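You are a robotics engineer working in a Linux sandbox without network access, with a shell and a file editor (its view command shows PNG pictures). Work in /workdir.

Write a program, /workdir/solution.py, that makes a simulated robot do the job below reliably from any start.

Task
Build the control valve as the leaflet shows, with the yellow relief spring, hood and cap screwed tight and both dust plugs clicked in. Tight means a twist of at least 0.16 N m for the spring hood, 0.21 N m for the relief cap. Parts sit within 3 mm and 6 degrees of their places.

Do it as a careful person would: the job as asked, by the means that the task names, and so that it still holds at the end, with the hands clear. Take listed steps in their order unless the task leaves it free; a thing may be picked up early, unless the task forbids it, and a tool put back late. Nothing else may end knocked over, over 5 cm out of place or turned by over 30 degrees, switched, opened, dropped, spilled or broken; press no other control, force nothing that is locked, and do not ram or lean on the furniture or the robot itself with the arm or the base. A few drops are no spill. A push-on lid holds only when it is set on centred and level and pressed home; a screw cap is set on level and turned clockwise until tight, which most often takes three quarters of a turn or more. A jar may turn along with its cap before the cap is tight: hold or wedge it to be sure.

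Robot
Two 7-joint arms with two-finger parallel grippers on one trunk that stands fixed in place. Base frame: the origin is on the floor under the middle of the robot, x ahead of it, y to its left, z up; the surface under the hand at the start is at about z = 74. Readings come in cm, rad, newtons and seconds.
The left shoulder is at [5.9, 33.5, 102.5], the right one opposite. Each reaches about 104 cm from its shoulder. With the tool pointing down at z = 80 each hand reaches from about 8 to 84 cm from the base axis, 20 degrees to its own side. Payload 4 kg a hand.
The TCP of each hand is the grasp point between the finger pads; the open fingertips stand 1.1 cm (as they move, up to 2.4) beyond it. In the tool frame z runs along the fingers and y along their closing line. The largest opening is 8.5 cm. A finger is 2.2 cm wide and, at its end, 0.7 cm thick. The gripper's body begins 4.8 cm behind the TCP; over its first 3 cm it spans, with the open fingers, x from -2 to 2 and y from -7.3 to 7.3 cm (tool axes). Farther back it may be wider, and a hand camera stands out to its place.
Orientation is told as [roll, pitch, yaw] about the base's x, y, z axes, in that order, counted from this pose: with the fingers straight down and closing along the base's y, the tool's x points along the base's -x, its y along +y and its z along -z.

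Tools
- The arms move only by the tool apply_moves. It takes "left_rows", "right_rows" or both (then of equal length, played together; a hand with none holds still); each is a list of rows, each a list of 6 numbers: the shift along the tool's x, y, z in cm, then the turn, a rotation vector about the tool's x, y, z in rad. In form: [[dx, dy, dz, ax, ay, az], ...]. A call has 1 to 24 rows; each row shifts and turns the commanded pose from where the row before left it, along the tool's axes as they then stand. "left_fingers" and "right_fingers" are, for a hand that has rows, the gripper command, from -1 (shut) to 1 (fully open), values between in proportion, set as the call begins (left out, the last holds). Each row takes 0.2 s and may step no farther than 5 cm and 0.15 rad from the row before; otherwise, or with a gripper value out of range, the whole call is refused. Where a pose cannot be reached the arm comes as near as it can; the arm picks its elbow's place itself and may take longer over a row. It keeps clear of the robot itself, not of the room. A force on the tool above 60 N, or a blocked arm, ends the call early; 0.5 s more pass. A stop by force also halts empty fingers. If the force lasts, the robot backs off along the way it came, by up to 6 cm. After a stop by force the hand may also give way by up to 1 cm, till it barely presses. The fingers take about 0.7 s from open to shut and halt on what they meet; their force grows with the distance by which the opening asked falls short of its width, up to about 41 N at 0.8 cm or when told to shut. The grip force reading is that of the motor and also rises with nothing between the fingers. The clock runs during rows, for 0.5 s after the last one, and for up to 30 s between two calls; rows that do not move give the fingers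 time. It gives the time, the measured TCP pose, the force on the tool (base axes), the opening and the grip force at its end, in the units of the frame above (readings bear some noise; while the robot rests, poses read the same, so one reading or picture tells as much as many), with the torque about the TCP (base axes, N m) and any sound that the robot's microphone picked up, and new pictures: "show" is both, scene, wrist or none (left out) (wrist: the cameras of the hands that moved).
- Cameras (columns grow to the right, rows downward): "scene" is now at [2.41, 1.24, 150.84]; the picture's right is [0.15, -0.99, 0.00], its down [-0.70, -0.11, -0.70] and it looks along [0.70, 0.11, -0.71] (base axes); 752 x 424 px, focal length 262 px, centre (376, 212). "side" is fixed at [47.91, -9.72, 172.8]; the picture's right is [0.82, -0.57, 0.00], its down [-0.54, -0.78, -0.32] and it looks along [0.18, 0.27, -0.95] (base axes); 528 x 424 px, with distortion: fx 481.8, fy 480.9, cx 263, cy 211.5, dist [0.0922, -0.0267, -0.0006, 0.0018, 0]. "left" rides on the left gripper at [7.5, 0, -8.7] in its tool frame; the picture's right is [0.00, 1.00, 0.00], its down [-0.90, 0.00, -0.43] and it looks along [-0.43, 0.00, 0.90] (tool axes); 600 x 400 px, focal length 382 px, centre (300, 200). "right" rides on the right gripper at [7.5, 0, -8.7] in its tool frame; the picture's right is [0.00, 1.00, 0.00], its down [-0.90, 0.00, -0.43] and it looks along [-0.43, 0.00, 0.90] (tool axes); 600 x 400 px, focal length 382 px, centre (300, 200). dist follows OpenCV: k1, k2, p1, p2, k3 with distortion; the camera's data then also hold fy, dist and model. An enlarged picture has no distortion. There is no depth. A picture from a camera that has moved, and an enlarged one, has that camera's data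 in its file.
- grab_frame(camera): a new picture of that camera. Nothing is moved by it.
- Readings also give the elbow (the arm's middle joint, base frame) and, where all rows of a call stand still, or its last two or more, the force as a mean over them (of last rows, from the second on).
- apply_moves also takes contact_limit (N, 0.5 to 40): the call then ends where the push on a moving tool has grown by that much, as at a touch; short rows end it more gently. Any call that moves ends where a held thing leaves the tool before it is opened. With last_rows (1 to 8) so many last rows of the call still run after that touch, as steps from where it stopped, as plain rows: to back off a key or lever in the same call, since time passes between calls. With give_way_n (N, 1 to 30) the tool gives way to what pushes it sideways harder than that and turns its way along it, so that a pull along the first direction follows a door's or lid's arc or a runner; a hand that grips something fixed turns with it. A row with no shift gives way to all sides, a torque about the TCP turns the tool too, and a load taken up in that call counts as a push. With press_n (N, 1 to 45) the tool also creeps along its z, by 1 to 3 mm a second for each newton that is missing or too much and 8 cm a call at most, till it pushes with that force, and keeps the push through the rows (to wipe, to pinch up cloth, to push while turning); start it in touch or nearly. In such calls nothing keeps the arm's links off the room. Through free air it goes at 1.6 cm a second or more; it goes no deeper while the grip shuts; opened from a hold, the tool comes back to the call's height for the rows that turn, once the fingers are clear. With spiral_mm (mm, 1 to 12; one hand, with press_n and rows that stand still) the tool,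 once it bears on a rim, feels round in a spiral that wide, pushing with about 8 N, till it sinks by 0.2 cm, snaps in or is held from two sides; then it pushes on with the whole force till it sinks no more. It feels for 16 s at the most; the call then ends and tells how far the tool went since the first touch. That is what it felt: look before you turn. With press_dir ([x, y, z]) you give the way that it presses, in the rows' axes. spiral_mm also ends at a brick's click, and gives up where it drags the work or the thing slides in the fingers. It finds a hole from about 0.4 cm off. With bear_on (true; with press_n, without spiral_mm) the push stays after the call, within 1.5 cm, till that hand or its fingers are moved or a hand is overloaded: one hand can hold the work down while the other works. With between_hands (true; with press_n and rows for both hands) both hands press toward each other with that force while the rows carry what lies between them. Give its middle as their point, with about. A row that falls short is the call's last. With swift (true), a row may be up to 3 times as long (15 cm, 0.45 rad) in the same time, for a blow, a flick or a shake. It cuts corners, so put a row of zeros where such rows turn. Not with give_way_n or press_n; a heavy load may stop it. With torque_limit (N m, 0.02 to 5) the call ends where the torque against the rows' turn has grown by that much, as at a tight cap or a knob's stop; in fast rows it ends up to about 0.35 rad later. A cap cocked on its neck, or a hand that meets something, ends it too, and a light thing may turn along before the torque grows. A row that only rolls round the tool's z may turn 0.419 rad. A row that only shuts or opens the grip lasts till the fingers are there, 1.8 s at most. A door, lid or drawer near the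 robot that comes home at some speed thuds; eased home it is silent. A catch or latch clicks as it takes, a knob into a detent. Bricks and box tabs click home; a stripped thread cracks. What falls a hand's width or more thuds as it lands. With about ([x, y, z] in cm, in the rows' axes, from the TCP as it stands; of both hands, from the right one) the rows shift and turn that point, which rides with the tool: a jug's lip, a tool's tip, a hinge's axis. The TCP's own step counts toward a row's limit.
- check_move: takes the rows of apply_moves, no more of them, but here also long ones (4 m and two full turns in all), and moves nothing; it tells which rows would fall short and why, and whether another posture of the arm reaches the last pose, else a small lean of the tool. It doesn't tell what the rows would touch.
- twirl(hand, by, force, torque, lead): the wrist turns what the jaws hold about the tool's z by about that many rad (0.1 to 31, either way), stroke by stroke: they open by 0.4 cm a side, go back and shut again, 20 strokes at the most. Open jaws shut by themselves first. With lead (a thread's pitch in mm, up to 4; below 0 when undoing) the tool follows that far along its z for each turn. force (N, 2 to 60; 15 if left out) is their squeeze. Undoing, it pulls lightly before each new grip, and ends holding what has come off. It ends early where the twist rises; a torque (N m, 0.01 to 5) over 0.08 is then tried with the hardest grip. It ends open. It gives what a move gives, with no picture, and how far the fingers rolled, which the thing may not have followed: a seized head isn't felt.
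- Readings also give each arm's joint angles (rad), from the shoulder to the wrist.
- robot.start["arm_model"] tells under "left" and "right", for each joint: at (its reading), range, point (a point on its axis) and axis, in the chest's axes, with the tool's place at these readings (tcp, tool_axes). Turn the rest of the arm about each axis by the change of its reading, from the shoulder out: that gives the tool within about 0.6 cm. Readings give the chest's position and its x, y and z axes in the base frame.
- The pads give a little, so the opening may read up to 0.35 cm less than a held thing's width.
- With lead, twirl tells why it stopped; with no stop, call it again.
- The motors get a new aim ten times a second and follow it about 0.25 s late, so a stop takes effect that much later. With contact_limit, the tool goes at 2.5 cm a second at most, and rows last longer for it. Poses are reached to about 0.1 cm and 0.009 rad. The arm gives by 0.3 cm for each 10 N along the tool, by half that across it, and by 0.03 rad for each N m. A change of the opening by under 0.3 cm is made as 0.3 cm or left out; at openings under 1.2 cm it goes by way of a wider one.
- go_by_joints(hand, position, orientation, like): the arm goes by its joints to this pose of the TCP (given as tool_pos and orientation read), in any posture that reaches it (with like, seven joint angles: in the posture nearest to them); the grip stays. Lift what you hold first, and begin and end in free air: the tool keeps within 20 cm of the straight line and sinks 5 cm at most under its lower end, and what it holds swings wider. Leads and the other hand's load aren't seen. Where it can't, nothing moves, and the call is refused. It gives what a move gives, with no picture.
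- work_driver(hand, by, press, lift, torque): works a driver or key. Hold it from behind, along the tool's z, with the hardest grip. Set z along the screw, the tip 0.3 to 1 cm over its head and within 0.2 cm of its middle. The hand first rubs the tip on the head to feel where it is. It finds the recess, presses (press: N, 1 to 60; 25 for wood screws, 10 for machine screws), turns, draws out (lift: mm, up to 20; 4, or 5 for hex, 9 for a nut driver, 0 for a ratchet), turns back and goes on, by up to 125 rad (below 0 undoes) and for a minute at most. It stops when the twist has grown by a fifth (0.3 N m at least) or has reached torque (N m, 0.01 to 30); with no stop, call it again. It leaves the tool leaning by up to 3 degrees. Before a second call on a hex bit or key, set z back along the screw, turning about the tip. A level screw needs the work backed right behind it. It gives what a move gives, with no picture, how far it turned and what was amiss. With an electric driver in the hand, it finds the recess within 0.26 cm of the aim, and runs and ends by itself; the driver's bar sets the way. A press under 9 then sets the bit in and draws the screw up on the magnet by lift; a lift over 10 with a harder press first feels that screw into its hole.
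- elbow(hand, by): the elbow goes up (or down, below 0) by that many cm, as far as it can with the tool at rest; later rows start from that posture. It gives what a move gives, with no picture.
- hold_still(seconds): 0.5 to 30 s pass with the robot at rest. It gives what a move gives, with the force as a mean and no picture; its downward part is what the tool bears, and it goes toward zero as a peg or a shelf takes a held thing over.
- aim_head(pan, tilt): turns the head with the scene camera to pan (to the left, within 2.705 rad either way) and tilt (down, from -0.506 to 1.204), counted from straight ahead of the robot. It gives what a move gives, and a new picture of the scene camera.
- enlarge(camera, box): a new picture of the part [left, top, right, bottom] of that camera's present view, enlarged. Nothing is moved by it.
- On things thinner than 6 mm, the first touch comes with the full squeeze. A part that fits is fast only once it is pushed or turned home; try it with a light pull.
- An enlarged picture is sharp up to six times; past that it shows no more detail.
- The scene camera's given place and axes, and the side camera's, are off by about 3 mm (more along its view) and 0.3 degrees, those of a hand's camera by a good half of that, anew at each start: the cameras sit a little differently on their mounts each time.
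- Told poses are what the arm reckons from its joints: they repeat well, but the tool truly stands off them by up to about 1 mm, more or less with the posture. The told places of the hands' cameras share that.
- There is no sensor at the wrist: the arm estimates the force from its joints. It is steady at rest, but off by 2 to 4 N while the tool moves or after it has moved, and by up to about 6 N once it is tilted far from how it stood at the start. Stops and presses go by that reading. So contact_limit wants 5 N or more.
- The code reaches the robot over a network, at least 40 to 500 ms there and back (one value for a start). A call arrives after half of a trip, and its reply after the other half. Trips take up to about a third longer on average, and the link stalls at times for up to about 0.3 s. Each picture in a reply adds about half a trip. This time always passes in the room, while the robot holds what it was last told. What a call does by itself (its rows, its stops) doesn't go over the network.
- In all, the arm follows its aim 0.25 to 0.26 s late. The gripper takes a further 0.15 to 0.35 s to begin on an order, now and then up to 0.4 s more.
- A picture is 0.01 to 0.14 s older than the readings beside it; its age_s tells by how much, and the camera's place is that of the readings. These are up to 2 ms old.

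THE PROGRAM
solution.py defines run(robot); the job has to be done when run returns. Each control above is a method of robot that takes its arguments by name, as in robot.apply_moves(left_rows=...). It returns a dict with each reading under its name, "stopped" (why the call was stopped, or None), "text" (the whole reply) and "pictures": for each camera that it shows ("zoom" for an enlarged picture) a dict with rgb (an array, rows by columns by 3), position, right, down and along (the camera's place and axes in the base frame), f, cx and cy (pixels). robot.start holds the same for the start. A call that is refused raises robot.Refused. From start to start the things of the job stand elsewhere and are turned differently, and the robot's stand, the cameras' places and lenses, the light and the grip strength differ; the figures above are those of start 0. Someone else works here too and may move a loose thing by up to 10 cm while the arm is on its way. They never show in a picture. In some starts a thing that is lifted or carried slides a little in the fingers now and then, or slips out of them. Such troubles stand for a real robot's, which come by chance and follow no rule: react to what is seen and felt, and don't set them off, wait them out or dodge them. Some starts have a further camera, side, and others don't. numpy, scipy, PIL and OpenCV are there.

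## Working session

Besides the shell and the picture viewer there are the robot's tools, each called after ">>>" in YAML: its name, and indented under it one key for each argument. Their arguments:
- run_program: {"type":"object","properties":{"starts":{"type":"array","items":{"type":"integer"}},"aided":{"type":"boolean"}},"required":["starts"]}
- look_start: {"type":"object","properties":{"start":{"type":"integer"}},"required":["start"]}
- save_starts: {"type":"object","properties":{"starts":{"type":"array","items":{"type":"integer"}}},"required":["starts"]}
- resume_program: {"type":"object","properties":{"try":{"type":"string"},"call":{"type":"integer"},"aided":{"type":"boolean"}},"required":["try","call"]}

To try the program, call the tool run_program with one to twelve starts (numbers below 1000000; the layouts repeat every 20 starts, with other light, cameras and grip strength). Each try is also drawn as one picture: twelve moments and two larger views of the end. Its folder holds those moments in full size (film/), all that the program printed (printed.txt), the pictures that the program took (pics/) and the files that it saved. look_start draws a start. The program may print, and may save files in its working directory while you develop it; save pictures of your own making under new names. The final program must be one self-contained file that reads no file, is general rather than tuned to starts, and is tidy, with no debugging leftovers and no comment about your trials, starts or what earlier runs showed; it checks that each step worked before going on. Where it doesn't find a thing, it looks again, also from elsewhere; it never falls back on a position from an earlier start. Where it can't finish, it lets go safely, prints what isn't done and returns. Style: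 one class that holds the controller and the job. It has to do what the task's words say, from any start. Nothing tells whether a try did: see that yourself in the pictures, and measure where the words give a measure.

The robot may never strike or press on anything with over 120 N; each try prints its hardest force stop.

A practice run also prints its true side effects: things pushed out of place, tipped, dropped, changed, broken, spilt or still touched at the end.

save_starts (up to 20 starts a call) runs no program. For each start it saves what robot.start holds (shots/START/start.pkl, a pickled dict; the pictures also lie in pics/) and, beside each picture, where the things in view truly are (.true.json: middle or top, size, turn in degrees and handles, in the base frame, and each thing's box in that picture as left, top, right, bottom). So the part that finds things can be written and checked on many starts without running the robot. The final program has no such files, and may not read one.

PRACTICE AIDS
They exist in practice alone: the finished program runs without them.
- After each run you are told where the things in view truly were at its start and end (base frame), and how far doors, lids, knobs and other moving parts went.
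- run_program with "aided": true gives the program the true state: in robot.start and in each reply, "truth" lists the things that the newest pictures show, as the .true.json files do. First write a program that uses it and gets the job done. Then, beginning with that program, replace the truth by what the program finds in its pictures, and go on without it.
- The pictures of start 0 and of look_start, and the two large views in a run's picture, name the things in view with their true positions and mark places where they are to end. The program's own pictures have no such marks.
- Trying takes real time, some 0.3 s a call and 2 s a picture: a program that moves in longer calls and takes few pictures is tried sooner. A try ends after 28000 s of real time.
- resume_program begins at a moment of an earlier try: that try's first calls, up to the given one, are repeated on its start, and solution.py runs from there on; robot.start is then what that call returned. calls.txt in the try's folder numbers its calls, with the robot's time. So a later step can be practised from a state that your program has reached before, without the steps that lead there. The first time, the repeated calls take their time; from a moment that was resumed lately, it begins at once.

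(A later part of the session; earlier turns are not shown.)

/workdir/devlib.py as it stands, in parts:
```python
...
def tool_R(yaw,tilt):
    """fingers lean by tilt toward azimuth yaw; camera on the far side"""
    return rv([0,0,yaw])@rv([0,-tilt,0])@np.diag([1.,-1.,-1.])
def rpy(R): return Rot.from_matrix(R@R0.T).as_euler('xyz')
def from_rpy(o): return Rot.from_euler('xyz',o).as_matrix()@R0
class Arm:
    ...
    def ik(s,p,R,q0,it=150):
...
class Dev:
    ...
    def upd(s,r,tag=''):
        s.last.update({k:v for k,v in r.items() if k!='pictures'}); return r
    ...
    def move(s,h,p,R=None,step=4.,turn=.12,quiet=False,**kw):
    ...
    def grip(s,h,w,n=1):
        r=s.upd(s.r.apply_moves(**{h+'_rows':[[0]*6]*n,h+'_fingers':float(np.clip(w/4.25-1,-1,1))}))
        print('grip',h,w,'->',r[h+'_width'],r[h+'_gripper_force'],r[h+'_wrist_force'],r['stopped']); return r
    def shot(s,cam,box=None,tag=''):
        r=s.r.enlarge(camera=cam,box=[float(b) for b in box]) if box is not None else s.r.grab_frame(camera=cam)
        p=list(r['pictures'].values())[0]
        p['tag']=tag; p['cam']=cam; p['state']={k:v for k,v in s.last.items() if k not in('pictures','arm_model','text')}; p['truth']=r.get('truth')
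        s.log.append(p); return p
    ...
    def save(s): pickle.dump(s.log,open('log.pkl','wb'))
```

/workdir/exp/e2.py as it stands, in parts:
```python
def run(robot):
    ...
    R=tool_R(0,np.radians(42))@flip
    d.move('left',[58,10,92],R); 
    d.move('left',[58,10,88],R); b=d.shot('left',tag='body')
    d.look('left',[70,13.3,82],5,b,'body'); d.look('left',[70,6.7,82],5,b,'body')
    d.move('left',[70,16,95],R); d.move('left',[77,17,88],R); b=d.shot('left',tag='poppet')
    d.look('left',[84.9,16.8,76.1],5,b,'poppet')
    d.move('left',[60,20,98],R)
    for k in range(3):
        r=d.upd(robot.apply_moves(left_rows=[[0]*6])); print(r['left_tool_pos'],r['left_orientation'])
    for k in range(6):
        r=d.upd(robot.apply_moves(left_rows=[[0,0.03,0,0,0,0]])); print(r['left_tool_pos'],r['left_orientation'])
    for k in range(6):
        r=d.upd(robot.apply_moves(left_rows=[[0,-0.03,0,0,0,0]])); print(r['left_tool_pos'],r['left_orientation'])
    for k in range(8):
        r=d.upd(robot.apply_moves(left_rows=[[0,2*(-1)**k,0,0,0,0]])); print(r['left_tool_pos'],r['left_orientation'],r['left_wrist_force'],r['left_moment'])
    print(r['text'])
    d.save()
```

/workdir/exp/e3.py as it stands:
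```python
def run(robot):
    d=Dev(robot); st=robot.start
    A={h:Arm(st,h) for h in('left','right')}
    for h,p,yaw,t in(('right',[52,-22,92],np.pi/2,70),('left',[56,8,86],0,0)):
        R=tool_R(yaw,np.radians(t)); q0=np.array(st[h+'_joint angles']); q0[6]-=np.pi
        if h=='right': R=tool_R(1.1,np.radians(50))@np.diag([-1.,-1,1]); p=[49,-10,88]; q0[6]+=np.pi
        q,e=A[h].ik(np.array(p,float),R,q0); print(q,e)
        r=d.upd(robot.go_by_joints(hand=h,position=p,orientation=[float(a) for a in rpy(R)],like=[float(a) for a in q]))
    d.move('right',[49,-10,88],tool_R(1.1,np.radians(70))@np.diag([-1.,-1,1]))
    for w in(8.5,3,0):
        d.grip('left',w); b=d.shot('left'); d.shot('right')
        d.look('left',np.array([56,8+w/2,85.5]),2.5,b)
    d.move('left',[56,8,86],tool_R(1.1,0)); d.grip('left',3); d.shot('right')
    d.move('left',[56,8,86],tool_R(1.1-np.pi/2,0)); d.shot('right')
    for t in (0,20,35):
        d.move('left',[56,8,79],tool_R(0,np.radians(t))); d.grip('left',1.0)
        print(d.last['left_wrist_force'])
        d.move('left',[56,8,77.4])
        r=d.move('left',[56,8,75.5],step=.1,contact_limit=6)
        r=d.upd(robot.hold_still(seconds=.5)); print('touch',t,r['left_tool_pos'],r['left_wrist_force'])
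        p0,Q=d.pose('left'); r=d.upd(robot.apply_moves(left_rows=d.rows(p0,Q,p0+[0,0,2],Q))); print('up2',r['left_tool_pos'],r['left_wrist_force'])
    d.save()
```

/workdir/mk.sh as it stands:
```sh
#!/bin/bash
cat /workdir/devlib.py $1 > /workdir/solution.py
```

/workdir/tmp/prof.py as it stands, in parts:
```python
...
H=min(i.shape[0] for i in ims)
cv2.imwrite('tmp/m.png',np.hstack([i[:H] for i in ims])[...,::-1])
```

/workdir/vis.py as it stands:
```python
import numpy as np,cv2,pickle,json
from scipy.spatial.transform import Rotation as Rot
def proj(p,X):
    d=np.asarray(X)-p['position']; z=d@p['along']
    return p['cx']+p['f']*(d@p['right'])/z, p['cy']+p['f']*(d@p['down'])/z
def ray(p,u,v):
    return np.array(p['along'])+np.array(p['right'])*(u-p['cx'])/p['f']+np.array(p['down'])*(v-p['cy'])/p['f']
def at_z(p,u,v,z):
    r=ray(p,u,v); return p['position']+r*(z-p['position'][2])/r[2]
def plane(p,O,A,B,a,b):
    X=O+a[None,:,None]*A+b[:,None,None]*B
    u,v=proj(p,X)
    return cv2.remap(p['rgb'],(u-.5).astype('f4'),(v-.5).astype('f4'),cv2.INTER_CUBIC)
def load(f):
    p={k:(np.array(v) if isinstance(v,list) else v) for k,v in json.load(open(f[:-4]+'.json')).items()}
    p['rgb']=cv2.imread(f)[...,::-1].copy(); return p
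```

>>> run_program:
  starts: [0]

```text
start 0: the program ran to its end; ended at 59 s after 38 calls; force stops 0; side effects: none; picture: runs/005_start0/film.png
truly, at the start (base frame, cm): valve spool middle [74.4, 31.1, 80.0], turned -66.0 degrees; spring collar middle [68.0, 28.3, 76.8], turned -66.0 degrees; centring spring middle [72.2, 36.2, 77.6], turned -66.0 degrees; spring collar middle [65.8, 33.4, 76.8], turned -66.0 degrees; relief poppet middle [84.9, 16.8, 76.1], turned -176.0 degrees; yellow relief spring middle [73.6, -23.6, 77.9], turned -112.0 degrees; copper washer middle [71.1, -10.8, 77.3], turned -112.0 degrees; spring hood middle [69.2, 41.0, 79.3], turned -66.0 degrees; relief cap middle [69.1, -15.9, 78.2], turned -112.0 degrees; red dust plug middle [63.6, 38.5, 77.3], turned -66.0 degrees; blue dust plug middle [67.1, -21.0, 77.3], turned -112.0 degrees; relief parts board middle [72.1, -17.1, 75.9], turned -112.0 degrees; green relief spring middle [75.6, -18.5, 77.9], turned -112.0 degrees
truly, at the end (base frame, cm): valve spool middle [74.4, 31.1, 80.0], turned -66.0 degrees; spring collar middle [68.0, 28.3, 76.8], turned -66.0 degrees; centring spring middle [72.2, 36.2, 77.6], turned -66.0 degrees; spring collar middle [65.8, 33.4, 76.8], turned -66.0 degrees; relief poppet middle [84.9, 16.8, 76.1], turned -176.0 degrees; yellow relief spring middle [73.6, -23.6, 77.9], turned -112.0 degrees; copper washer middle [71.1, -10.8, 77.3], turned -112.0 degrees; spring hood middle [69.2, 41.0, 79.3], turned -66.0 degrees; relief cap middle [69.1, -15.9, 78.2], turned -112.0 degrees; red dust plug middle [63.6, 38.5, 77.3], turned -66.0 degrees; blue dust plug middle [67.1, -21.0, 77.3], turned -112.0 degrees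; relief parts board middle [72.1, -17.1, 75.9], turned -112.0 degrees; spool parts board middle [68.7, 34.7, 75.8], turned -66.0 degrees; green relief spring middle [75.6, -18.5, 77.9], turned -112.0 degrees; leaflet middle [101.1, 13.1, 87.3], turned -98.0 degrees
-0.06  0.04] [-0.005  0.005 -0.003] F [-1.2, -1.4, -0.1] M [0.12, -0.08, 0.18] q [0.215, 0.913, -0.456, 1.396, 0.438, 0.935, -0.777] t 34.6
grip left 1.0 -> 0.99 0.1 [-1.1, -1.7, -0.7] None
[-1.1, -1.7, -0.7]
move left [56.   8.  77.4] err [ 0.01  0.03 -0.04] [ 0.001  0.001 -0.   ] F [-1.7, -0.4, -0.2] M [0.07, -0.15, 0.16] q [0.222, 0.939, -0.442, 1.401, 0.445, 0.904, -0.785] t 36.8
STOP stopped in row 13 (left hand): the force on the tool changed by as much as was asked; the commanded pose now lies on the row's line, as far along as the tool got
move left [56.   8.  75.5] err [0.02 0.02 0.92] [ 0.001 -0.002 -0.   ] F [-2.7, -1.5, 2.0] M [0.25, -0.25, 0.16] q [0.225, 0.953, -0.433, 1.405, 0.449, 0.885, -0.791] t 40.0
touch 0 [56.03, 8.02, 76.42] [-2.5, -1.7, 1.8]
up2 [56.03, 8.1, 78.41] [-0.9, -0.7, 1.8]
move left [56.  8. 79.] err [ 0.06 -0.11  0.05] [ 0.002  0.    -0.008] F [-1.7, -0.1, 0.2] M [0.11, -0.05, 0.02] q [0.482, 0.745, -0.126, 1.772, 0.707, 0.417, -1.175] t 43.3
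grip left 1.0 -> 0.99 0.0 [-1.4, -0.1, 0.5] None
[-1.4, -0.1, 0.5]
move left [56.   8.  77.4] err [-0.05 -0.07  0.04] [-0.001 -0.002 -0.   ] F [-1.9, -0.1, 1.7] M [0.1, 0.0, 0.1] q [0.504, 0.775, -0.089, 1.782, 0.723, 0.374, -1.203] t 45.1
STOP stopped in row 13 (left hand): the force on the tool changed by as much as was asked; the commanded pose now lies on the row's line, as far along as the tool got
move left [56.   8.  75.5] err [-0.04  0.    1.16] [0.002 0.001 0.001] F [-1.3, -0.2, 1.3] M [0.07, -0.08, 0.22] q [0.513, 0.789, -0.073, 1.784, 0.728, 0.356, -1.211] t 48.3
touch 20 [55.99, 8.0, 76.66] [-1.4, -0.1, 1.5]
up2 [55.93, 8.09, 78.64] [-0.1, -1.4, 1.1]
move left [56.  8. 79.] err [ 0.03 -0.04  0.03] [-0.006 -0.     0.003] F [-1.6, 0.1, 1.4] M [0.01, 0.0, 0.09] q [1.105, 0.838, 0.663, 2.011, 0.81, -0.11, -1.574] t 51.8
grip left 1.0 -> 0.99 0.0 [-2.0, -0.1, 1.7] None
[-2.0, -0.1, 1.7]
move left [56.   8.  77.4] err [ 0.03 -0.01 -0.03] [-0.002 -0.    -0.001] F [-3.4, -1.0, 0.7] M [0.19, -0.37, 0.32] q [1.126, 0.894, 0.696, 2.014, 0.773, -0.164, -1.571] t 53.5
STOP stopped in row 12 (left hand): the force on the tool changed by as much as was asked; the commanded pose now lies on the row's line, as far along as the tool got
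move left [56.   8.  75.5] err [0.03 0.   1.1 ] [0.002 0.    0.001] F [-2.7, -0.6, 1.5] M [0.2, -0.23, 0.29] q [1.141, 0.925, 0.723, 2.014, 0.803, -0.192, -1.62] t 56.7
touch 35 [56.05, 8.0, 76.6] [-2.3, -0.6, 1.1]
up2 [55.98, 8.05, 78.59] [-1.6, -1.0, 1.4]
```

```bash
cd /workdir && cat > tmp/grip.py <<'EOF'
import sys; sys.path.insert(0,'.')
from vis import *
from devlib import from_rpy
L=pickle.load(open('runs/005_start0/log.pkl','rb'))
ims=[]
def rect(p,ax,w,s=36):
    O=np.array(p['state']['left_tool_pos']); R=from_rpy(p['state']['left_orientation'])
    a=np.arange(-w,w,1/s); b=np.arange(-14,3,1/s)
    im=plane(p,O,R[:,ax],R[:,2],a,b); im=np.ascontiguousarray((255*(im/255.)**.5).astype('u1'))
    for z in range(-14,3):
        y=int((z+14)*s); cv2.putText(im,str(z),(0,y+4),0,.35,(255,255,0),1)
        for x in range(-int(w),int(w)+1): cv2.circle(im,(int((x+w)*s),y),1 if x else 2,(255,0,255),-1)
    return im
R=[p for p in L if p['cam']=='right']
a=np.hstack([rect(R[3],1,8),rect(R[4],0,11)])
Z=[p for p in L if p['cam']=='left' and p['f']>400]
b=np.hstack([(255*(z['rgb']/255.)**.6).astype('u1') for z in Z]); b=cv2.resize(b,(a.shape[1],int(b.shape[0]*a.shape[1]/b.shape[1])))
cv2.imwrite('tmp/m.png',np.vstack([a,b])[...,::-1])
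EOF
python3 tmp/grip.py
```

```text
(no output)
```

View /workdir/tmp/m.png

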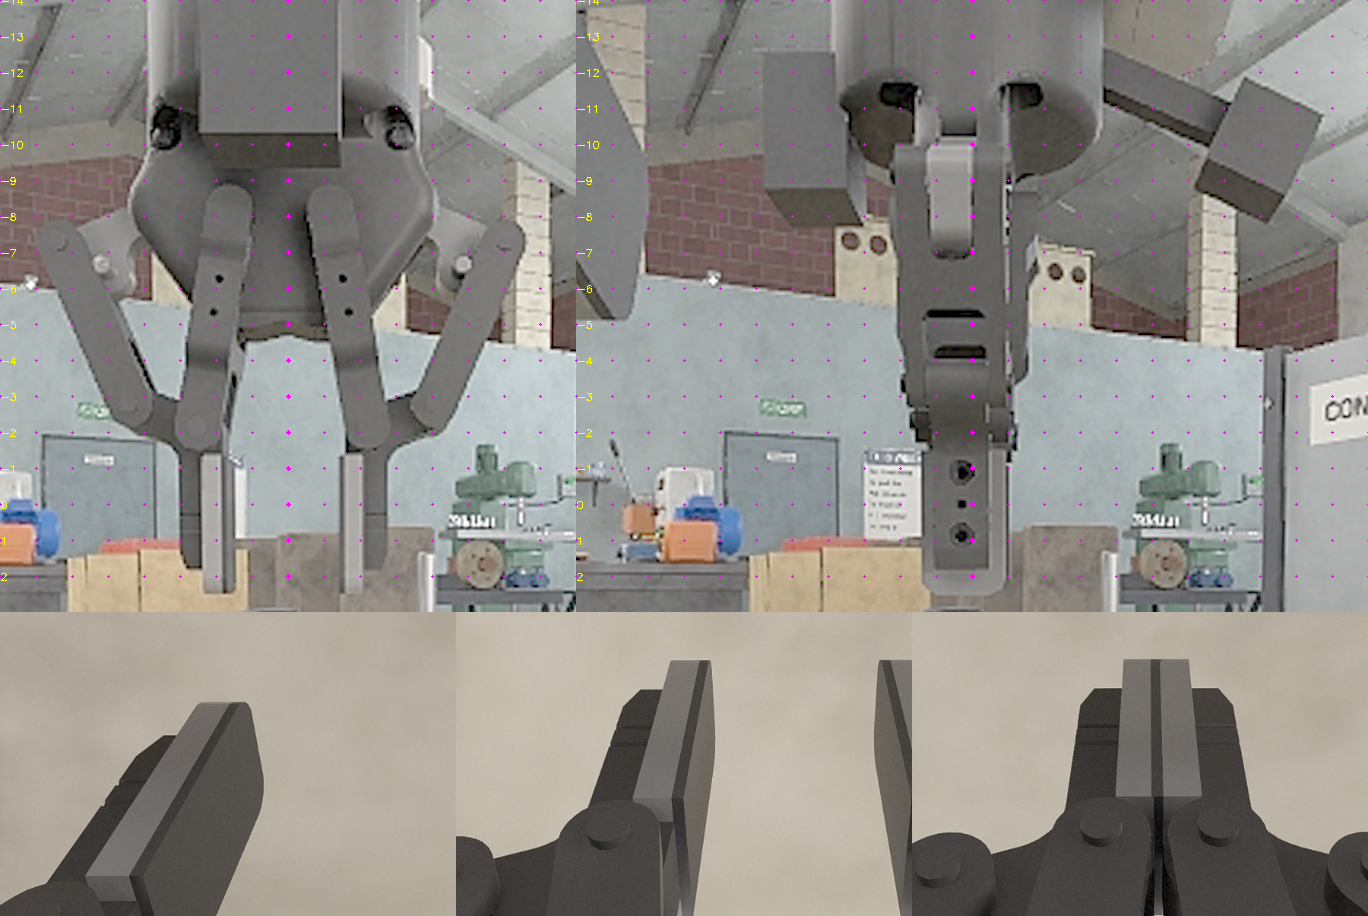

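```bash
cd /workdir
cat > tmp/fing.py <<'EOF'
import sys; sys.path.insert(0,'.')
from vis import *
from devlib import from_rpy
from scipy.optimize import minimize
def field(p,s):
    im=cv2.GaussianBlur(p['rgb'].astype('f4'),(0,0),s)
    gx=cv2.Sobel(im,cv2.CV_32F,1,0)*s/3.2; gy=cv2.Sobel(im,cv2.CV_32F,0,1)*s/3.2
    T=(gx*gx+gy*gy).sum(2)
    return np.dstack([(gx*gx-gy*gy).sum(2),2*(gx*gy).sum(2)])/((T+36)**.75)[...,None]
def model(w,g):
    a,b,zr,xt,zt=g
    dz=np.sqrt(5.71**2-(w/2-.49)**2)-5.71
    P=[];T=[]
    def L(p,q,n):
        p=np.array(p);q=np.array(q); P.append(p+np.linspace(0,1,n)[:,None]*(q-p)); T.append(np.tile(q-p,(n,1)))
    for s in(1,-1):
        h=w/2
        L([1.1,s*(h+a),zr+.2+dz],[1.1,s*(h+a),zr+3.1+dz],20)
        L([1.1,s*(h+b),zr+.2+dz],[1.1,s*(h+b),zr+3.1+dz],20)
        L([1.1,s*(h+a+.1),zr+dz],[1.1,s*(h+b-.1),zr+dz],20)
        L([xt,s*(h+.1),zt+dz],[xt,s*(h+b-.1),zt+dz],20)
        if w>2: L([-1.1,s*h,zr+1+dz],[-1.1,s*h,zr+3.1+dz],20)
    return np.vstack(P),np.vstack(T)
def score(p,F,P,T):
    u,v=proj(p,P); u2,v2=proj(p,P+1e-3*T); ph=2*np.arctan2(v2-v,u2-u)+np.pi
    from scipy.ndimage import map_coordinates as mc
    return np.mean(mc(F[...,0],[v-.5,u-.5],order=1)*np.cos(ph)+mc(F[...,1],[v-.5,u-.5],order=1)*np.sin(ph))
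def local(p,pos,ori):
    R=from_rpy(ori); q=dict(p); q['position']=R.T@(p['position']-pos)
    for k in('right','down','along'): q[k]=R.T@p[k]
    return q
def shift(p,x):
    q=dict(p); q['position']=p['position']+x[:3]; Q=Rot.from_rotvec(p['along']*x[3]/10).as_matrix()
    for k in('right','down'): q[k]=Q@p[k]
    return q
def nm(f,x,s): 
    r=minimize(f,x,method='Nelder-Mead',options=dict(initial_simplex=np.vstack([x,x+s*np.eye(len(x))]),xatol=1e-3,fatol=1e-4,maxfev=3000)); return r.x,-r.fun
g=np.array([.1,.66,-1.35,.8,2.33])
items=[]
for s in range(20):
    st=pickle.load(open(f'shots/{s}/start.pkl','rb'))
    for h in('left','right'):
        items.append([local(st['pictures'][h],st[h+'_tool_pos'],st[h+'_orientation']),st[h+'_width'],np.zeros(4)])
print('told mean',np.mean([i[0]['position'] for i in items],0),np.std([i[0]['position'] for i in items],0),np.mean([i[0]['along'] for i in items],0),np.std([i[0]['along'] for i in items],0),set(i[1] for i in items))
for it in range(2):
    for I in items:
        P,T=model(I[1],g)
        for sg in((5,2.5,1.) if it==0 else (1.,)):
            F=field(I[0],sg); I[2],sc=nm(lambda x:-score(shift(I[0],x),F,P,T),I[2],.03*sg)
        I[3:]=[F,sc]
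    X=np.array([I[2] for I in items]); print('mean',X.mean(0).round(3),'std',X.std(0).round(3),'sc',np.round([I[4] for I in items],1))
    g,sc=nm(lambda g:-np.mean([score(shift(I[0],I[2]),I[3],*model(I[1],g)) for I in items[:12]]),g,.02); print(g.round(3),sc)
print('corr told/offset',[np.corrcoef(np.array([i[0]['position'] for i in items])[:,k],X[:,k])[0,1].round(2) for k in range(3)])
print(X[:2].round(3))
L=pickle.load(open('runs/005_start0/log.pkl','rb'))
for p in L:
    if p['cam']=='left':
        q=local(p,p['state']['left_tool_pos'],p['state']['left_orientation']); w=p['state']['left_width']; x=X[0]
        for sg in(2,1):
            F=field(q,sg); x,sc=nm(lambda x:-score(shift(q,x),F,*model(w,g)),x,.02)
        print(w,p['f'],x.round(3),sc)
EOF
python3 tmp/fing.py
```

```text
told mean [ 7.52511209  0.02831526 -8.66958106] [0.04794696 0.09404869 0.02261429] [-4.30441920e-01  9.27676493e-05  9.02621680e-01] [0.00114865 0.00103281 0.00054572] {8.53, 8.51, 8.52, 8.5}
mean [-0.073  0.019 -0.234  0.05 ] std [0.157 0.147 0.228 0.105] sc [6.1 6.3 5.3 6.8 5.1 6.4 5.1 6.  6.2 6.7 5.6 6.9 6.3 5.4 5.9 6.1 5.  5.6
 5.6 6.4 6.5 6.8 5.  5.1 6.1 6.9 3.5 6.6 6.5 5.7 5.6 6.1 6.8 6.5 6.2 6.6
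 6.5 6.3 4.5 5.9]
[ 0.13   0.635 -1.378  0.817  2.343] 6.616411362434661
mean [-0.073  0.02  -0.211  0.052] std [0.153 0.146 0.217 0.093] sc [7.3 7.  6.2 7.6 6.  6.9 6.6 6.8 7.3 7.3 6.3 7.6 7.4 7.  7.  6.5 5.3 6.4
 6.3 6.9 7.1 7.1 5.9 6.7 6.9 7.7 3.8 7.  7.1 6.2 6.4 6.9 8.1 7.4 7.1 7.7
 7.3 7.2 4.8 6.3]
[ 0.131  0.633 -1.405  0.811  2.399] 7.069690373482904
corr told/offset [np.float64(-0.42), np.float64(-0.63), np.float64(0.43)]
[[ 0.096 -0.259 -0.146  0.023]
 [-0.057 -0.062 -0.445  0.035]]
8.53 382.4 [ 0.134 -0.301 -0.187  0.028] 9.236618895297893
8.53 955.9 [ 0.119 -0.252 -0.245  0.142] 3.974621550223061
2.96 382.4 [ 0.086 -0.305 -0.059  0.011] 8.358556930025244
2.96 955.9 [ 0.094 -0.294 -0.069  0.043] 6.492343206195073
0.0 382.4 [ 0.129 -0.369 -0.085  0.007] 5.4360566929975525
0.0 955.9 [ 0.119 -0.23  -0.076  0.007] 5.514065156280529
```

```bash
cd /workdir && cat > tmp/mount.py <<'EOF'
import sys; sys.path.insert(0,'.')
from vis import *
from devlib import from_rpy
for r in('003','004'):
  for p in pickle.load(open(f'runs/{r}_start0/log.pkl','rb')):
    h=p['cam']
    if h in('left','right') and p['f']<400:
        R=from_rpy(p['state'][h+'_orientation']); print(h,(R.T@(p['position']-p['state'][h+'_tool_pos'])).round(2),(R.T@p['along']).round(4),(R.T@p['right']).round(4))
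EOF
python3 tmp/mount.py
cat > exp/e4.py <<'EOF'
def run(robot):
    d=Dev(robot); st=robot.start
    A={h:Arm(st,h) for h in('left','right')}
    for h,p,yaw in(('right',[48,-32,102],0.2),('left',[48,32,102],-0.2)):
        R=tool_R(yaw,np.radians(25.4)); q0=np.array([0,.3,0,1.8,0,.7,0])
        q,e=A[h].ik(np.array(p,float),R,q0)
        r=d.upd(robot.go_by_joints(hand=h,position=p,orientation=[float(a) for a in rpy(R)],like=[float(a) for a in q]))
    d.shot('scene')
    for h,sg in(('left',1),('right',-1)):
        for w in(7,1.5,4):
            d.grip(h,w); d.shot(h,tag='f')
        d.shot(h,[150,200,450,400],tag='f')
        d.grip(h,8.5)
        for yaw,t,z in((-.3*sg,25,100),(-.3*sg,25,90),(-1.1*sg,30,90),(.3*sg,35,90),(-.4*sg,45,90)):
            R=tool_R(yaw,np.radians(t)); d.move(h,np.array([70.5,5,z])-3*np.array([np.cos(yaw),np.sin(yaw),0]),R,quiet=True); d.shot(h,tag='b')
        d.move(h,[50,32*sg,102],tool_R(0,.44),quiet=True)
    d.save()
EOF
./mk.sh exp/e4.py
```

```text
left [ 7.55  0.14 -8.66] [-0.4312  0.0027  0.9023] [ 0.0032  1.     -0.0015]
right [ 7.47 -0.07 -8.69] [-0.4321  0.0011  0.9019] [ 2.3e-03  1.0e+00 -1.0e-04]
left [ 7.57  0.11 -8.65] [-0.4316  0.0021  0.9021] [ 0.0023  1.0001 -0.0012]
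left [ 7.58  0.1  -8.63] [-0.4312  0.0015  0.9023] [ 2.8e-03  1.0e+00 -4.0e-04]
left [ 7.57  0.11 -8.66] [-0.4319  0.0017  0.9019] [ 3.2e-03  1.0e+00 -4.0e-04]
left [ 7.67 -0.06 -8.52] [-4.331e-01 -3.000e-04  9.014e-01] [0.0056 1.     0.003 ]
right [ 7.48 -0.09 -8.71] [-0.4311  0.0022  0.9023] [ 0.0021  1.     -0.0015]
right [ 7.46 -0.03 -8.65] [-4.315e-01  6.000e-04  9.021e-01] [2.1e-03 1.0e+00 3.0e-04]
right [ 7.48 -0.03 -8.65] [-4.316e-01  6.000e-04  9.021e-01] [2.e-03 1.e+00 3.e-04]
right [ 7.48 -0.04 -8.65] [-4.316e-01  5.000e-04  9.021e-01] [2.e-03 1.e+00 4.e-04]
left [ 7.52  0.1  -8.65] [-0.4299  0.0011  0.9028] [ 0.0026  1.     -0.    ]
left [ 7.57  0.15 -8.66] [-0.4275  0.0012  0.904 ] [ 2.4e-03  1.0e+00 -3.0e-04]
right [ 7.48 -0.1  -8.71] [-0.4305  0.0035  0.9026] [ 0.0037  1.     -0.0021]
left [ 7.55  0.09 -8.69] [-0.4274  0.002   0.904 ] [ 3.5e-03  1.0e+00 -5.0e-04]
left [ 7.6   0.09 -8.62] [-0.4297  0.0019  0.9029] [ 3.2e-03  1.0e+00 -6.0e-04]
```

>>> run_program:
  starts: [1,5,7,9]
  aided: true

```text
start 1: the program ran to its end; ended at 65 s after 41 calls; force stops 0; side effects: none; picture: runs/006_start1/film.png
truly, at the start (base frame, cm): valve spool middle [74.5, 27.3, 80.0], turned -79.0 degrees; spring collar middle [67.6, 26.0, 76.8], turned -79.0 degrees; centring spring middle [73.5, 32.7, 77.6], turned -79.0 degrees; spring collar middle [66.6, 31.4, 76.8], turned -79.0 degrees; relief poppet middle [84.9, 3.9, 76.1], turned 92.0 degrees; yellow relief spring middle [75.8, -25.9, 77.9], turned -98.0 degrees; copper washer middle [70.4, -14.1, 77.3], turned -98.0 degrees; spring hood middle [71.7, 38.1, 79.3], turned -79.0 degrees; relief cap middle [69.6, -19.5, 78.2], turned -98.0 degrees; red dust plug middle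 [65.6, 36.9, 77.3], turned -79.0 degrees; blue dust plug middle [68.8, -24.9, 77.3], turned -98.0 degrees; spool parts board middle [69.8, 32.0, 75.8], turned -79.0 degrees
truly, at the end (base frame, cm): valve spool middle [74.5, 27.3, 80.0], turned -79.0 degrees; spring collar middle [67.6, 26.0, 76.8], turned -79.0 degrees; centring spring middle [73.5, 32.7, 77.6], turned -79.0 degrees; spring collar middle [66.6, 31.4, 76.8], turned -79.0 degrees; relief poppet middle [84.9, 3.9, 76.1], turned 92.0 degrees; yellow relief spring middle [75.8, -25.9, 77.9], turned -98.0 degrees; copper washer middle [70.4, -14.1, 77.3], turned -98.0 degrees; spring hood middle [71.7, 38.1, 79.3], turned -79.0 degrees; relief cap middle [69.6, -19.5, 78.2], turned -98.0 degrees; red dust plug middle [65.6, 36.9, 77.3], turned -79.0 degrees; blue dust plug middle [68.8, -24.9, 77.3], turned -98.0 degrees; spool parts board middle [69.8, 32.0, 75.8], turned -79.0 degrees; relief parts board middle [72.8, -20.0, 75.9], turned -98.0 degrees; green relief spring middle [76.5, -20.5, 77.9], turned -98.0 degrees
grip left 7 -> 7.05 0.1 [-0.1, -0.9, 1.2] None
grip left 1.5 -> 1.52 0.1 [-0.1, -0.8, 1.2] None
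grip left 4 -> 4.05 0.0 [0.0, -0.8, 1.2] None
grip left 8.5 -> 8.51 0.0 [0.0, -0.8, 1.2] None
grip right 7 -> 7.05 0.0 [-0.7, -0.5, 0.5] None
grip right 1.5 -> 1.48 0.1 [-0.6, -0.5, 0.6] None
grip right 4 -> 3.95 0.0 [-0.9, -0.7, 0.6] None
grip right 8.5 -> 8.51 0.0 [-0.6, -0.5, 0.7] None

start 5: the program ran to its end; ended at 63 s after 41 calls; force stops 0; side effects: none; picture: runs/006_start5/film.png
truly, at the start (base frame, cm): valve spool middle [70.0, 29.0, 80.0], turned -86.0 degrees; spring collar middle [63.0, 28.5, 76.8], turned -86.0 degrees; centring spring middle [69.6, 34.5, 77.6], turned -86.0 degrees; spring collar middle [62.6, 34.0, 76.8], turned -86.0 degrees; relief poppet middle [60.2, 7.1, 76.1], turned -142.0 degrees; yellow relief spring middle [72.8, -28.3, 77.9], turned -71.0 degrees; copper washer middle [62.7, -20.2, 77.3], turned -71.0 degrees; spring hood middle [68.5, 40.0, 79.3], turned -86.0 degrees; relief cap middle [64.4, -25.4, 78.2], turned -71.0 degrees; red dust plug middle [62.3, 39.6, 77.3], turned -86.0 degrees; blue dust plug middle [66.2, -30.6, 77.3], turned -71.0 degrees; relief parts board middle [67.5, -24.3, 75.9], turned -71.0 degrees; green relief spring middle [71.1, -23.1, 77.9], turned -71.0 degrees
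truly, at the end (base frame, cm): valve spool middle [70.0, 29.0, 80.0], turned -86.0 degrees; spring collar middle [63.0, 28.5, 76.8], turned -86.0 degrees; centring spring middle [69.6, 34.5, 77.6], turned -86.0 degrees; spring collar middle [62.6, 34.0, 76.8], turned -86.0 degrees; relief poppet middle [60.2, 7.1, 76.1], turned -142.0 degrees; yellow relief spring middle [72.8, -28.3, 77.9], turned -71.0 degrees; copper washer middle [62.7, -20.2, 77.3], turned -71.0 degrees; spring hood middle [68.5, 40.0, 79.3], turned -86.0 degrees; relief cap middle [64.4, -25.4, 78.2], turned -71.0 degrees; red dust plug middle [62.3, 39.6, 77.3], turned -86.0 degrees; blue dust plug middle [66.2, -30.6, 77.3], turned -71.0 degrees; spool parts board middle [65.8, 34.2, 75.8], turned -86.0 degrees; relief parts board middle [67.5, -24.3, 75.9], turned -71.0 degrees; green relief spring middle [71.1, -23.1, 77.9], turned -71.0 degrees
grip left 7 -> 7.04 0.1 [-1.0, -1.5, -0.8] None
grip left 1.5 -> 1.52 0.1 [-0.8, -1.7, -0.9] None
grip left 4 -> 4.0 0.2 [-0.9, -1.7, -0.7] None
grip left 8.5 -> 8.53 0.0 [-0.9, -1.6, -0.8] None
grip right 7 -> 7.04 0.1 [2.9, 0.5, -0.5] None
grip right 1.5 -> 1.49 0.1 [3.0, 0.5, -0.6] None
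grip right 4 -> 4.09 0.1 [2.9, 0.5, -0.6] None
grip right 8.5 -> 8.53 0.0 [2.9, 0.5, -0.5] None

start 7: the program ran to its end; ended at 55 s after 41 calls; force stops 0; side effects: none; picture: runs/006_start7/film.png
truly, at the start (base frame, cm): valve spool middle [59.9, 17.0, 80.0], turned -110.0 degrees; spring collar middle [53.3, 19.4, 76.8], turned -110.0 degrees; centring spring middle [61.8, 22.2, 77.6], turned -110.0 degrees; spring collar middle [55.2, 24.6, 76.8], turned -110.0 degrees; relief poppet middle [58.9, -25.5, 76.1], turned 115.0 degrees; yellow relief spring middle [80.7, -24.6, 77.9], turned -89.0 degrees; copper washer middle [73.6, -13.7, 77.3], turned -89.0 degrees; spring hood middle [62.9, 27.7, 79.3], turned -110.0 degrees; relief cap middle [73.7, -19.2, 78.2], turned -89.0 degrees; red dust plug middle [57.1, 29.8, 77.3], turned -110.0 degrees; blue dust plug middle [73.7, -24.7, 77.3], turned -89.0 degrees; spool parts board middle [58.2, 23.5, 75.8], turned -110.0 degrees; relief parts board middle [76.9, -19.2, 75.9], turned -89.0 degrees; green relief spring middle [80.7, -19.1, 77.9], turned -89.0 degrees
truly, at the end (base frame, cm): valve spool middle [59.9, 17.0, 80.0], turned -110.0 degrees; spring collar middle [53.3, 19.4, 76.8], turned -110.0 degrees; centring spring middle [61.8, 22.2, 77.6], turned -110.0 degrees; spring collar middle [55.2, 24.6, 76.8], turned -110.0 degrees; relief poppet middle [58.9, -25.5, 76.1], turned 115.0 degrees; yellow relief spring middle [80.7, -24.6, 77.9], turned -89.0 degrees; copper washer middle [73.6, -13.7, 77.3], turned -89.0 degrees; spring hood middle [62.9, 27.7, 79.3], turned -110.0 degrees; relief cap middle [73.7, -19.2, 78.2], turned -89.0 degrees; red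 dust plug middle [57.1, 29.8, 77.3], turned -110.0 degrees; blue dust plug middle [73.7, -24.7, 77.3], turned -89.0 degrees; spool parts board middle [58.2, 23.5, 75.8], turned -110.0 degrees; relief parts board middle [76.9, -19.2, 75.9], turned -89.0 degrees; green relief spring middle [80.7, -19.1, 77.9], turned -89.0 degrees
grip left 7 -> 7.05 0.1 [-0.3, -2.1, 0.1] None
grip left 1.5 -> 1.52 0.1 [-0.3, -2.0, -0.1] None
grip left 4 -> 4.0 0.0 [-0.4, -2.2, 0.1] None
grip left 8.5 -> 8.52 0.1 [-0.3, -2.1, 0.1] None
grip right 7 -> 7.05 0.0 [0.7, -2.5, -1.0] None
grip right 1.5 -> 1.48 0.0 [0.6, -2.6, -1.0] None
grip right 4 -> 4.0 0.1 [0.6, -2.5, -1.0] None
grip right 8.5 -> 8.52 0.1 [0.7, -2.4, -1.0] None

start 9: the program ran to its end; ended at 62 s after 41 calls; force stops 0; side effects: none; picture: runs/006_start9/film.png
truly, at the start (base frame, cm): valve spool middle [72.4, 28.9, 80.0], turned -77.0 degrees; spring collar middle [65.6, 27.3, 76.8], turned -77.0 degrees; centring spring middle [71.1, 34.3, 77.6], turned -77.0 degrees; spring collar middle [64.3, 32.7, 76.8], turned -77.0 degrees; relief poppet middle [73.5, -6.3, 77.1], turned -26.0 degrees; yellow relief spring middle [78.2, -27.4, 77.9], turned -96.0 degrees; copper washer middle [72.5, -15.7, 77.3], turned -96.0 degrees; spring hood middle [69.1, 39.6, 79.3], turned -77.0 degrees; relief cap middle [71.9, -21.1, 78.2], turned -96.0 degrees; red dust plug middle [63.0, 38.2, 77.3], turned -77.0 degrees; blue dust plug middle [71.3, -26.6, 77.3], turned -96.0 degrees; spool parts board middle [67.4, 33.4, 75.8], turned -77.0 degrees; relief parts board middle [75.1, -21.5, 75.9], turned -96.0 degrees; green relief spring middle [78.8, -21.9, 77.9], turned -96.0 degrees
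truly, at the end (base frame, cm): valve spool middle [72.4, 28.9, 80.0], turned -77.0 degrees; spring collar middle [65.6, 27.3, 76.8], turned -77.0 degrees; centring spring middle [71.1, 34.3, 77.6], turned -77.0 degrees; spring collar middle [64.3, 32.7, 76.8], turned -77.0 degrees; relief poppet middle [73.5, -6.3, 77.1], turned -26.0 degrees; yellow relief spring middle [78.2, -27.4, 77.9], turned -96.0 degrees; copper washer middle [72.5, -15.7, 77.3], turned -96.0 degrees; spring hood middle [69.1, 39.6, 79.3], turned -77.0 degrees; relief cap middle [71.9, -21.1, 78.2], turned -96.0 degrees; red dust plug middle [63.0, 38.2, 77.3], turned -77.0 degrees; blue dust plug middle [71.3, -26.6, 77.3], turned -96.0 degrees; spool parts board middle [67.4, 33.4, 75.8], turned -77.0 degrees; relief parts board middle [75.1, -21.5, 75.9], turned -96.0 degrees; green relief spring middle [78.8, -21.9, 77.9], turned -96.0 degrees
grip left 7 -> 7.03 0.0 [-3.1, -2.0, 0.4] None
grip left 1.5 -> 1.51 0.1 [-3.3, -1.9, 0.3] None
grip left 4 -> 4.0 0.1 [-3.2, -2.0, 0.4] None
grip left 8.5 -> 8.51 0.0 [-3.1, -1.8, 0.4] None
grip right 7 -> 7.03 0.0 [-0.8, -1.2, -1.6] None
grip right 1.5 -> 1.43 0.0 [-0.8, -1.2, -1.5] None
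grip right 4 -> 4.03 0.1 [-0.8, -1.3, -1.5] None
grip right 8.5 -> 8.51 0.0 [-0.8, -1.3, -1.5] None
```

```bash
cd /workdir && cat > tmp/ba.py <<'EOF'
import sys; sys.path.insert(0,'.')
from vis import *
from devlib import from_rpy
from scipy.optimize import minimize,least_squares
from scipy.ndimage import map_coordinates as mc
exec(open('tmp/fing.py').read().split("g=np.array")[0].split("from scipy.optimize import minimize")[1])
def circ(c,r,n=40):
    a=np.linspace(0,2*np.pi,n,endpoint=False); return c+r*np.c_[np.cos(a),np.sin(a),0*a],np.c_[-np.sin(a),np.cos(a),0*a]
def line(p,q,n): p=np.array(p,float);q=np.array(q,float); return p+np.linspace(0,1,n)[:,None]*(q-p),np.tile(q-p,(n,1))
G0=dict(ys=3.15,yr=-3.2,yP=7.75,yT=-7.75,hs=1.2,hr=1.4,rs=.9,rr=.7,rp=.88,xb=2.8,xf=-2.8,ye=9.75,yf=-9.75,ros=1.4,ror=1.0)
def body(g):
    it=[circ([0,g['ys'],g['hs']],g['rs']),circ([0,g['yr'],g['hr']],g['rr']),circ([0,g['ys'],g['hs']],g['ros']),circ([0,g['yr'],g['hr']],g['ror']),circ([0,g['yP'],0],g['rp']),circ([0,g['yT'],0],g['rp']),
        line([g['xb'],-9,0],[g['xb'],9,0],40),line([g['xf'],-9,0],[g['xf'],9,0],40),line([-2.5,g['ye'],0],[2.5,g['ye'],0],15),line([-2.5,g['yf'],0],[2.5,g['yf'],0],15)]
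    return np.vstack([i[0] for i in it]),np.vstack([i[1] for i in it])
def cam(p,x,Rt):
    q=dict(p); q['position']=p['position']+Rt@x[:3]; Q=Rot.from_rotvec(Rt@x[3:6]/20).as_matrix()
    for k in('right','down','along'): q[k]=Q@p[k]
    return q
g=np.array([.13,.635,-1.38,.81,2.35])
out=[]
for s,by in((1,3.5),(5,6),(7,5.6),(9,5.3)):
    L=pickle.load(open(f'runs/006_start{s}/log.pkl','rb'))
    for h in('left','right'):
        res=[];x=np.zeros(4)
        for p in L:
            if p['cam']==h and p['tag']=='f':
                q=local(p,p['state'][h+'_tool_pos'],p['state'][h+'_orientation']); w=p['state'][h+'_width']
                for sg in((5,2.5,1) if not res else (2,1,)):
                    F=field(q,sg); x,sc=nm(lambda x:-score(shift(q,x),F,*model(w,g)),x,.03*sg)
                res.append(x)
        print(s,h,'fingers',*[r.round(2) for r in res])
        V=[p for p in L if p['cam']==h and p['tag']=='b']; Rt=[from_rpy(p['state'][h+'_orientation']) for p in V]
        P,T=body(G0); F=field(V[0],2); c0=cam(V[0],np.r_[res[2][:3],0,0,0],Rt[0])
        best=max((score(c0,F,P+[a,b,81.2],T),a,b) for a in np.arange(70,72,.2) for b in np.arange(by-2,by+2,.2))
        x=np.r_[res[2][:3],0,0,0,best[1],best[2],81.2,0]
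        def tot(x,Fs,P,T):
            Q=Rot.from_rotvec([0,0,x[9]/10]).as_matrix()
            return np.mean([score(cam(v,x,R),F,P@Q.T+x[6:9],T@Q.T) for v,R,F in zip(V,Rt,Fs)])
        for sg in(2.5,1.2):
            Fs=[field(v,sg) for v in V]; x=minimize(lambda x:-tot(x,Fs,P,T)+.0*np.sum(x[3:6]**2),x,method='BFGS',options=dict(eps=3e-3,maxiter=60)).x
        print('     BA',x.round(2),round(tot(x,Fs,P,T),2)); out.append((V,Rt,Fs,x,res))
def tot2(o,x,P,T):
    Q=Rot.from_rotvec([0,0,x[9]/10]).as_matrix()
    return np.mean([score(cam(v,x,R),F,P@Q.T+x[6:9],T@Q.T) for v,R,F in zip(*o[:3])])
K=list(G0); gv=np.array([G0[k] for k in K]); xs=[o[3] for o in out]
for it in range(4):
    if it==0:
        for j in range(len(K)):
            c=gv[j]+np.arange(-.4,.41,.04)*(1 if K[j][0] in 'xy' else .2)
            gv[j]=c[np.argmax([np.mean([tot2(o,x,*body(dict(zip(K,np.r_[gv[:j],v,gv[j+1:]])))) for o,x in zip(out,xs)]) for v in c])]
    gv=minimize(lambda gv:-np.mean([tot2(o,x,*body(dict(zip(K,gv)))) for o,x in zip(out,xs)]),gv,method='BFGS',options=dict(eps=3e-3,maxiter=15)).x
    P,T=body(dict(zip(K,gv)))
    xs=[minimize(lambda x:-tot2(o,x,P,T),x,method='BFGS',options=dict(eps=3e-3,maxiter=30)).x for o,x in zip(out,xs)]
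print(dict(zip(K,gv.round(3).tolist())))
for o,x in zip(out,xs): print(x.round(2),round(tot2(o,x,P,T),2),'fing-BA',(o[4][3][:3]-x[:3]).round(2))
EOF
time python3 tmp/ba.py
```

```text
1 left fingers [-0.05 -0.05 -0.16  0.02] [-0.23 -0.04  0.12  0.04] [-0.08 -0.03 -0.09  0.04] [-0.06 -0.05 -0.1   0.01]
     BA [ 3.000e-02  7.000e-02  8.000e-02 -2.000e-01 -7.000e-02  5.100e-01
  7.100e+01  4.920e+00  8.146e+01 -2.600e-01] 5.96
1 right fingers [-0.01  0.06  0.24 -0.03] [-0.17  0.08  0.49 -0.  ] [-0.11  0.07  0.4  -0.01] [-0.11  0.07  0.4  -0.02]
     BA [ 2.000e-02 -1.400e-01  6.100e-01 -1.900e-01 -5.000e-02 -4.000e-02
  7.111e+01  4.940e+00  8.124e+01 -4.000e-02] 5.67
5 left fingers [-0.15 -0.14 -0.14  0.02] [-0.28 -0.14  0.07  0.02] [-0.21 -0.14 -0.02  0.02] [-0.2  -0.14 -0.03  0.04]
     BA [-2.100e-01 -2.600e-01  5.000e-02 -1.700e-01  1.000e-02 -0.000e+00
  7.098e+01  5.020e+00  8.132e+01 -0.000e+00] 5.83
5 right fingers [ 0.07  0.22 -0.17  0.02] [-0.06  0.21  0.07  0.02] [ 0.03  0.21 -0.09  0.02] [ 0.06  0.21 -0.11  0.02]
     BA [ 1.000e-01  4.000e-02  4.000e-02 -1.500e-01 -8.000e-02 -9.000e-02
  7.099e+01  5.040e+00  8.139e+01  2.000e-02] 6.23
7 left fingers [-0.23 -0.01  0.08  0.03] [-0.38 -0.01  0.35  0.03] [-0.31 -0.01  0.22  0.03] [-0.3  -0.01  0.22  0.03]
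     BA [-2.900e-01 -1.300e-01  1.800e-01  2.000e-02  1.000e-01 -2.800e-01
  7.095e+01  5.010e+00  8.137e+01  1.700e-01] 5.4
7 right fingers [-0.45  0.26 -0.    0.04] [-0.38  0.1  -0.04  0.02] [-0.24  0.1  -0.24  0.02] [-0.22  0.11 -0.24  0.04]
     BA [-1.800e-01  4.000e-02 -1.000e-02  2.000e-02 -2.000e-02 -1.800e-01
  7.104e+01  5.030e+00  8.135e+01  1.100e-01] 5.74
9 left fingers [-0.06 -0.1  -0.24  0.02] [-0.22 -0.1   0.03  0.01] [-0.12 -0.1  -0.15  0.01] [-0.11 -0.1  -0.13  0.04]
     BA [-0.09 -0.35 -0.19 -0.14  0.11 -0.31 70.96  4.98 81.35  0.13] 6.44
9 right fingers [ 0.03 -0.02 -0.46  0.01] [-0.13 -0.02 -0.18  0.01] [-0.03 -0.02 -0.32  0.03] [-0.03 -0.02 -0.32  0.01]
     BA [ 4.000e-02 -3.000e-01 -1.800e-01 -2.200e-01 -7.000e-02 -8.000e-02
  7.097e+01  4.970e+00  8.130e+01 -2.000e-02] 5.98
{'ys': 3.175, 'yr': -3.191, 'yP': 7.759, 'yT': -7.768, 'hs': 0.898, 'hr': 1.079, 'rs': 0.788, 'rr': 0.584, 'rp': 0.893, 'xb': 2.792, 'xf': -2.779, 'ye': 9.749, 'yf': -9.764, 'ros': 1.513, 'ror': 1.063}
[ 4.000e-02  5.000e-02  6.000e-02 -2.200e-01 -7.000e-02  5.000e-01
  7.100e+01  4.890e+00  8.144e+01 -2.600e-01] 7.23 fing-BA [-0.09 -0.09 -0.16]
[ 9.000e-02 -0.000e+00  5.100e-01 -4.000e-02 -4.000e-02 -1.000e-02
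  7.110e+01  5.000e+00  8.141e+01 -0.000e+00] 7.16 fing-BA [-0.19  0.07 -0.11]
[-1.700e-01 -2.700e-01  7.000e-02 -1.000e-01 -2.000e-02 -1.600e-01
  7.099e+01  5.000e+00  8.129e+01  8.000e-02] 7.17 fing-BA [-0.02  0.13 -0.11]
[ 1.100e-01  1.200e-01  1.000e-01 -2.000e-02 -9.000e-02 -1.600e-01
  7.101e+01  5.050e+00  8.133e+01  9.000e-02] 7.62 fing-BA [-0.05  0.09 -0.21]
[-2.900e-01 -5.000e-02  2.400e-01  1.300e-01  7.000e-02 -3.400e-01
  7.095e+01  5.020e+00  8.135e+01  2.200e-01] 6.75 fing-BA [-0.01  0.04 -0.01]
[-1.500e-01  5.000e-02 -2.000e-02  4.000e-02 -4.000e-02 -1.900e-01
  7.103e+01  5.010e+00  8.133e+01  1.200e-01] 7.03 fing-BA [-0.06  0.06 -0.22]
[-5.000e-02 -2.500e-01 -1.500e-01 -3.000e-02  5.000e-02 -3.100e-01
  7.095e+01  5.030e+00  8.140e+01  1.600e-01] 7.96 fing-BA [-0.06  0.15  0.02]
[-3.000e-02 -2.900e-01 -2.100e-01 -1.400e-01 -0.000e+00 -2.100e-01
  7.096e+01  5.010e+00  8.138e+01  7.000e-02] 7.45 fing-BA [-0.    0.27 -0.11]
real	0m34.143s
user	0m34.089s
sys	0m0.196s
```

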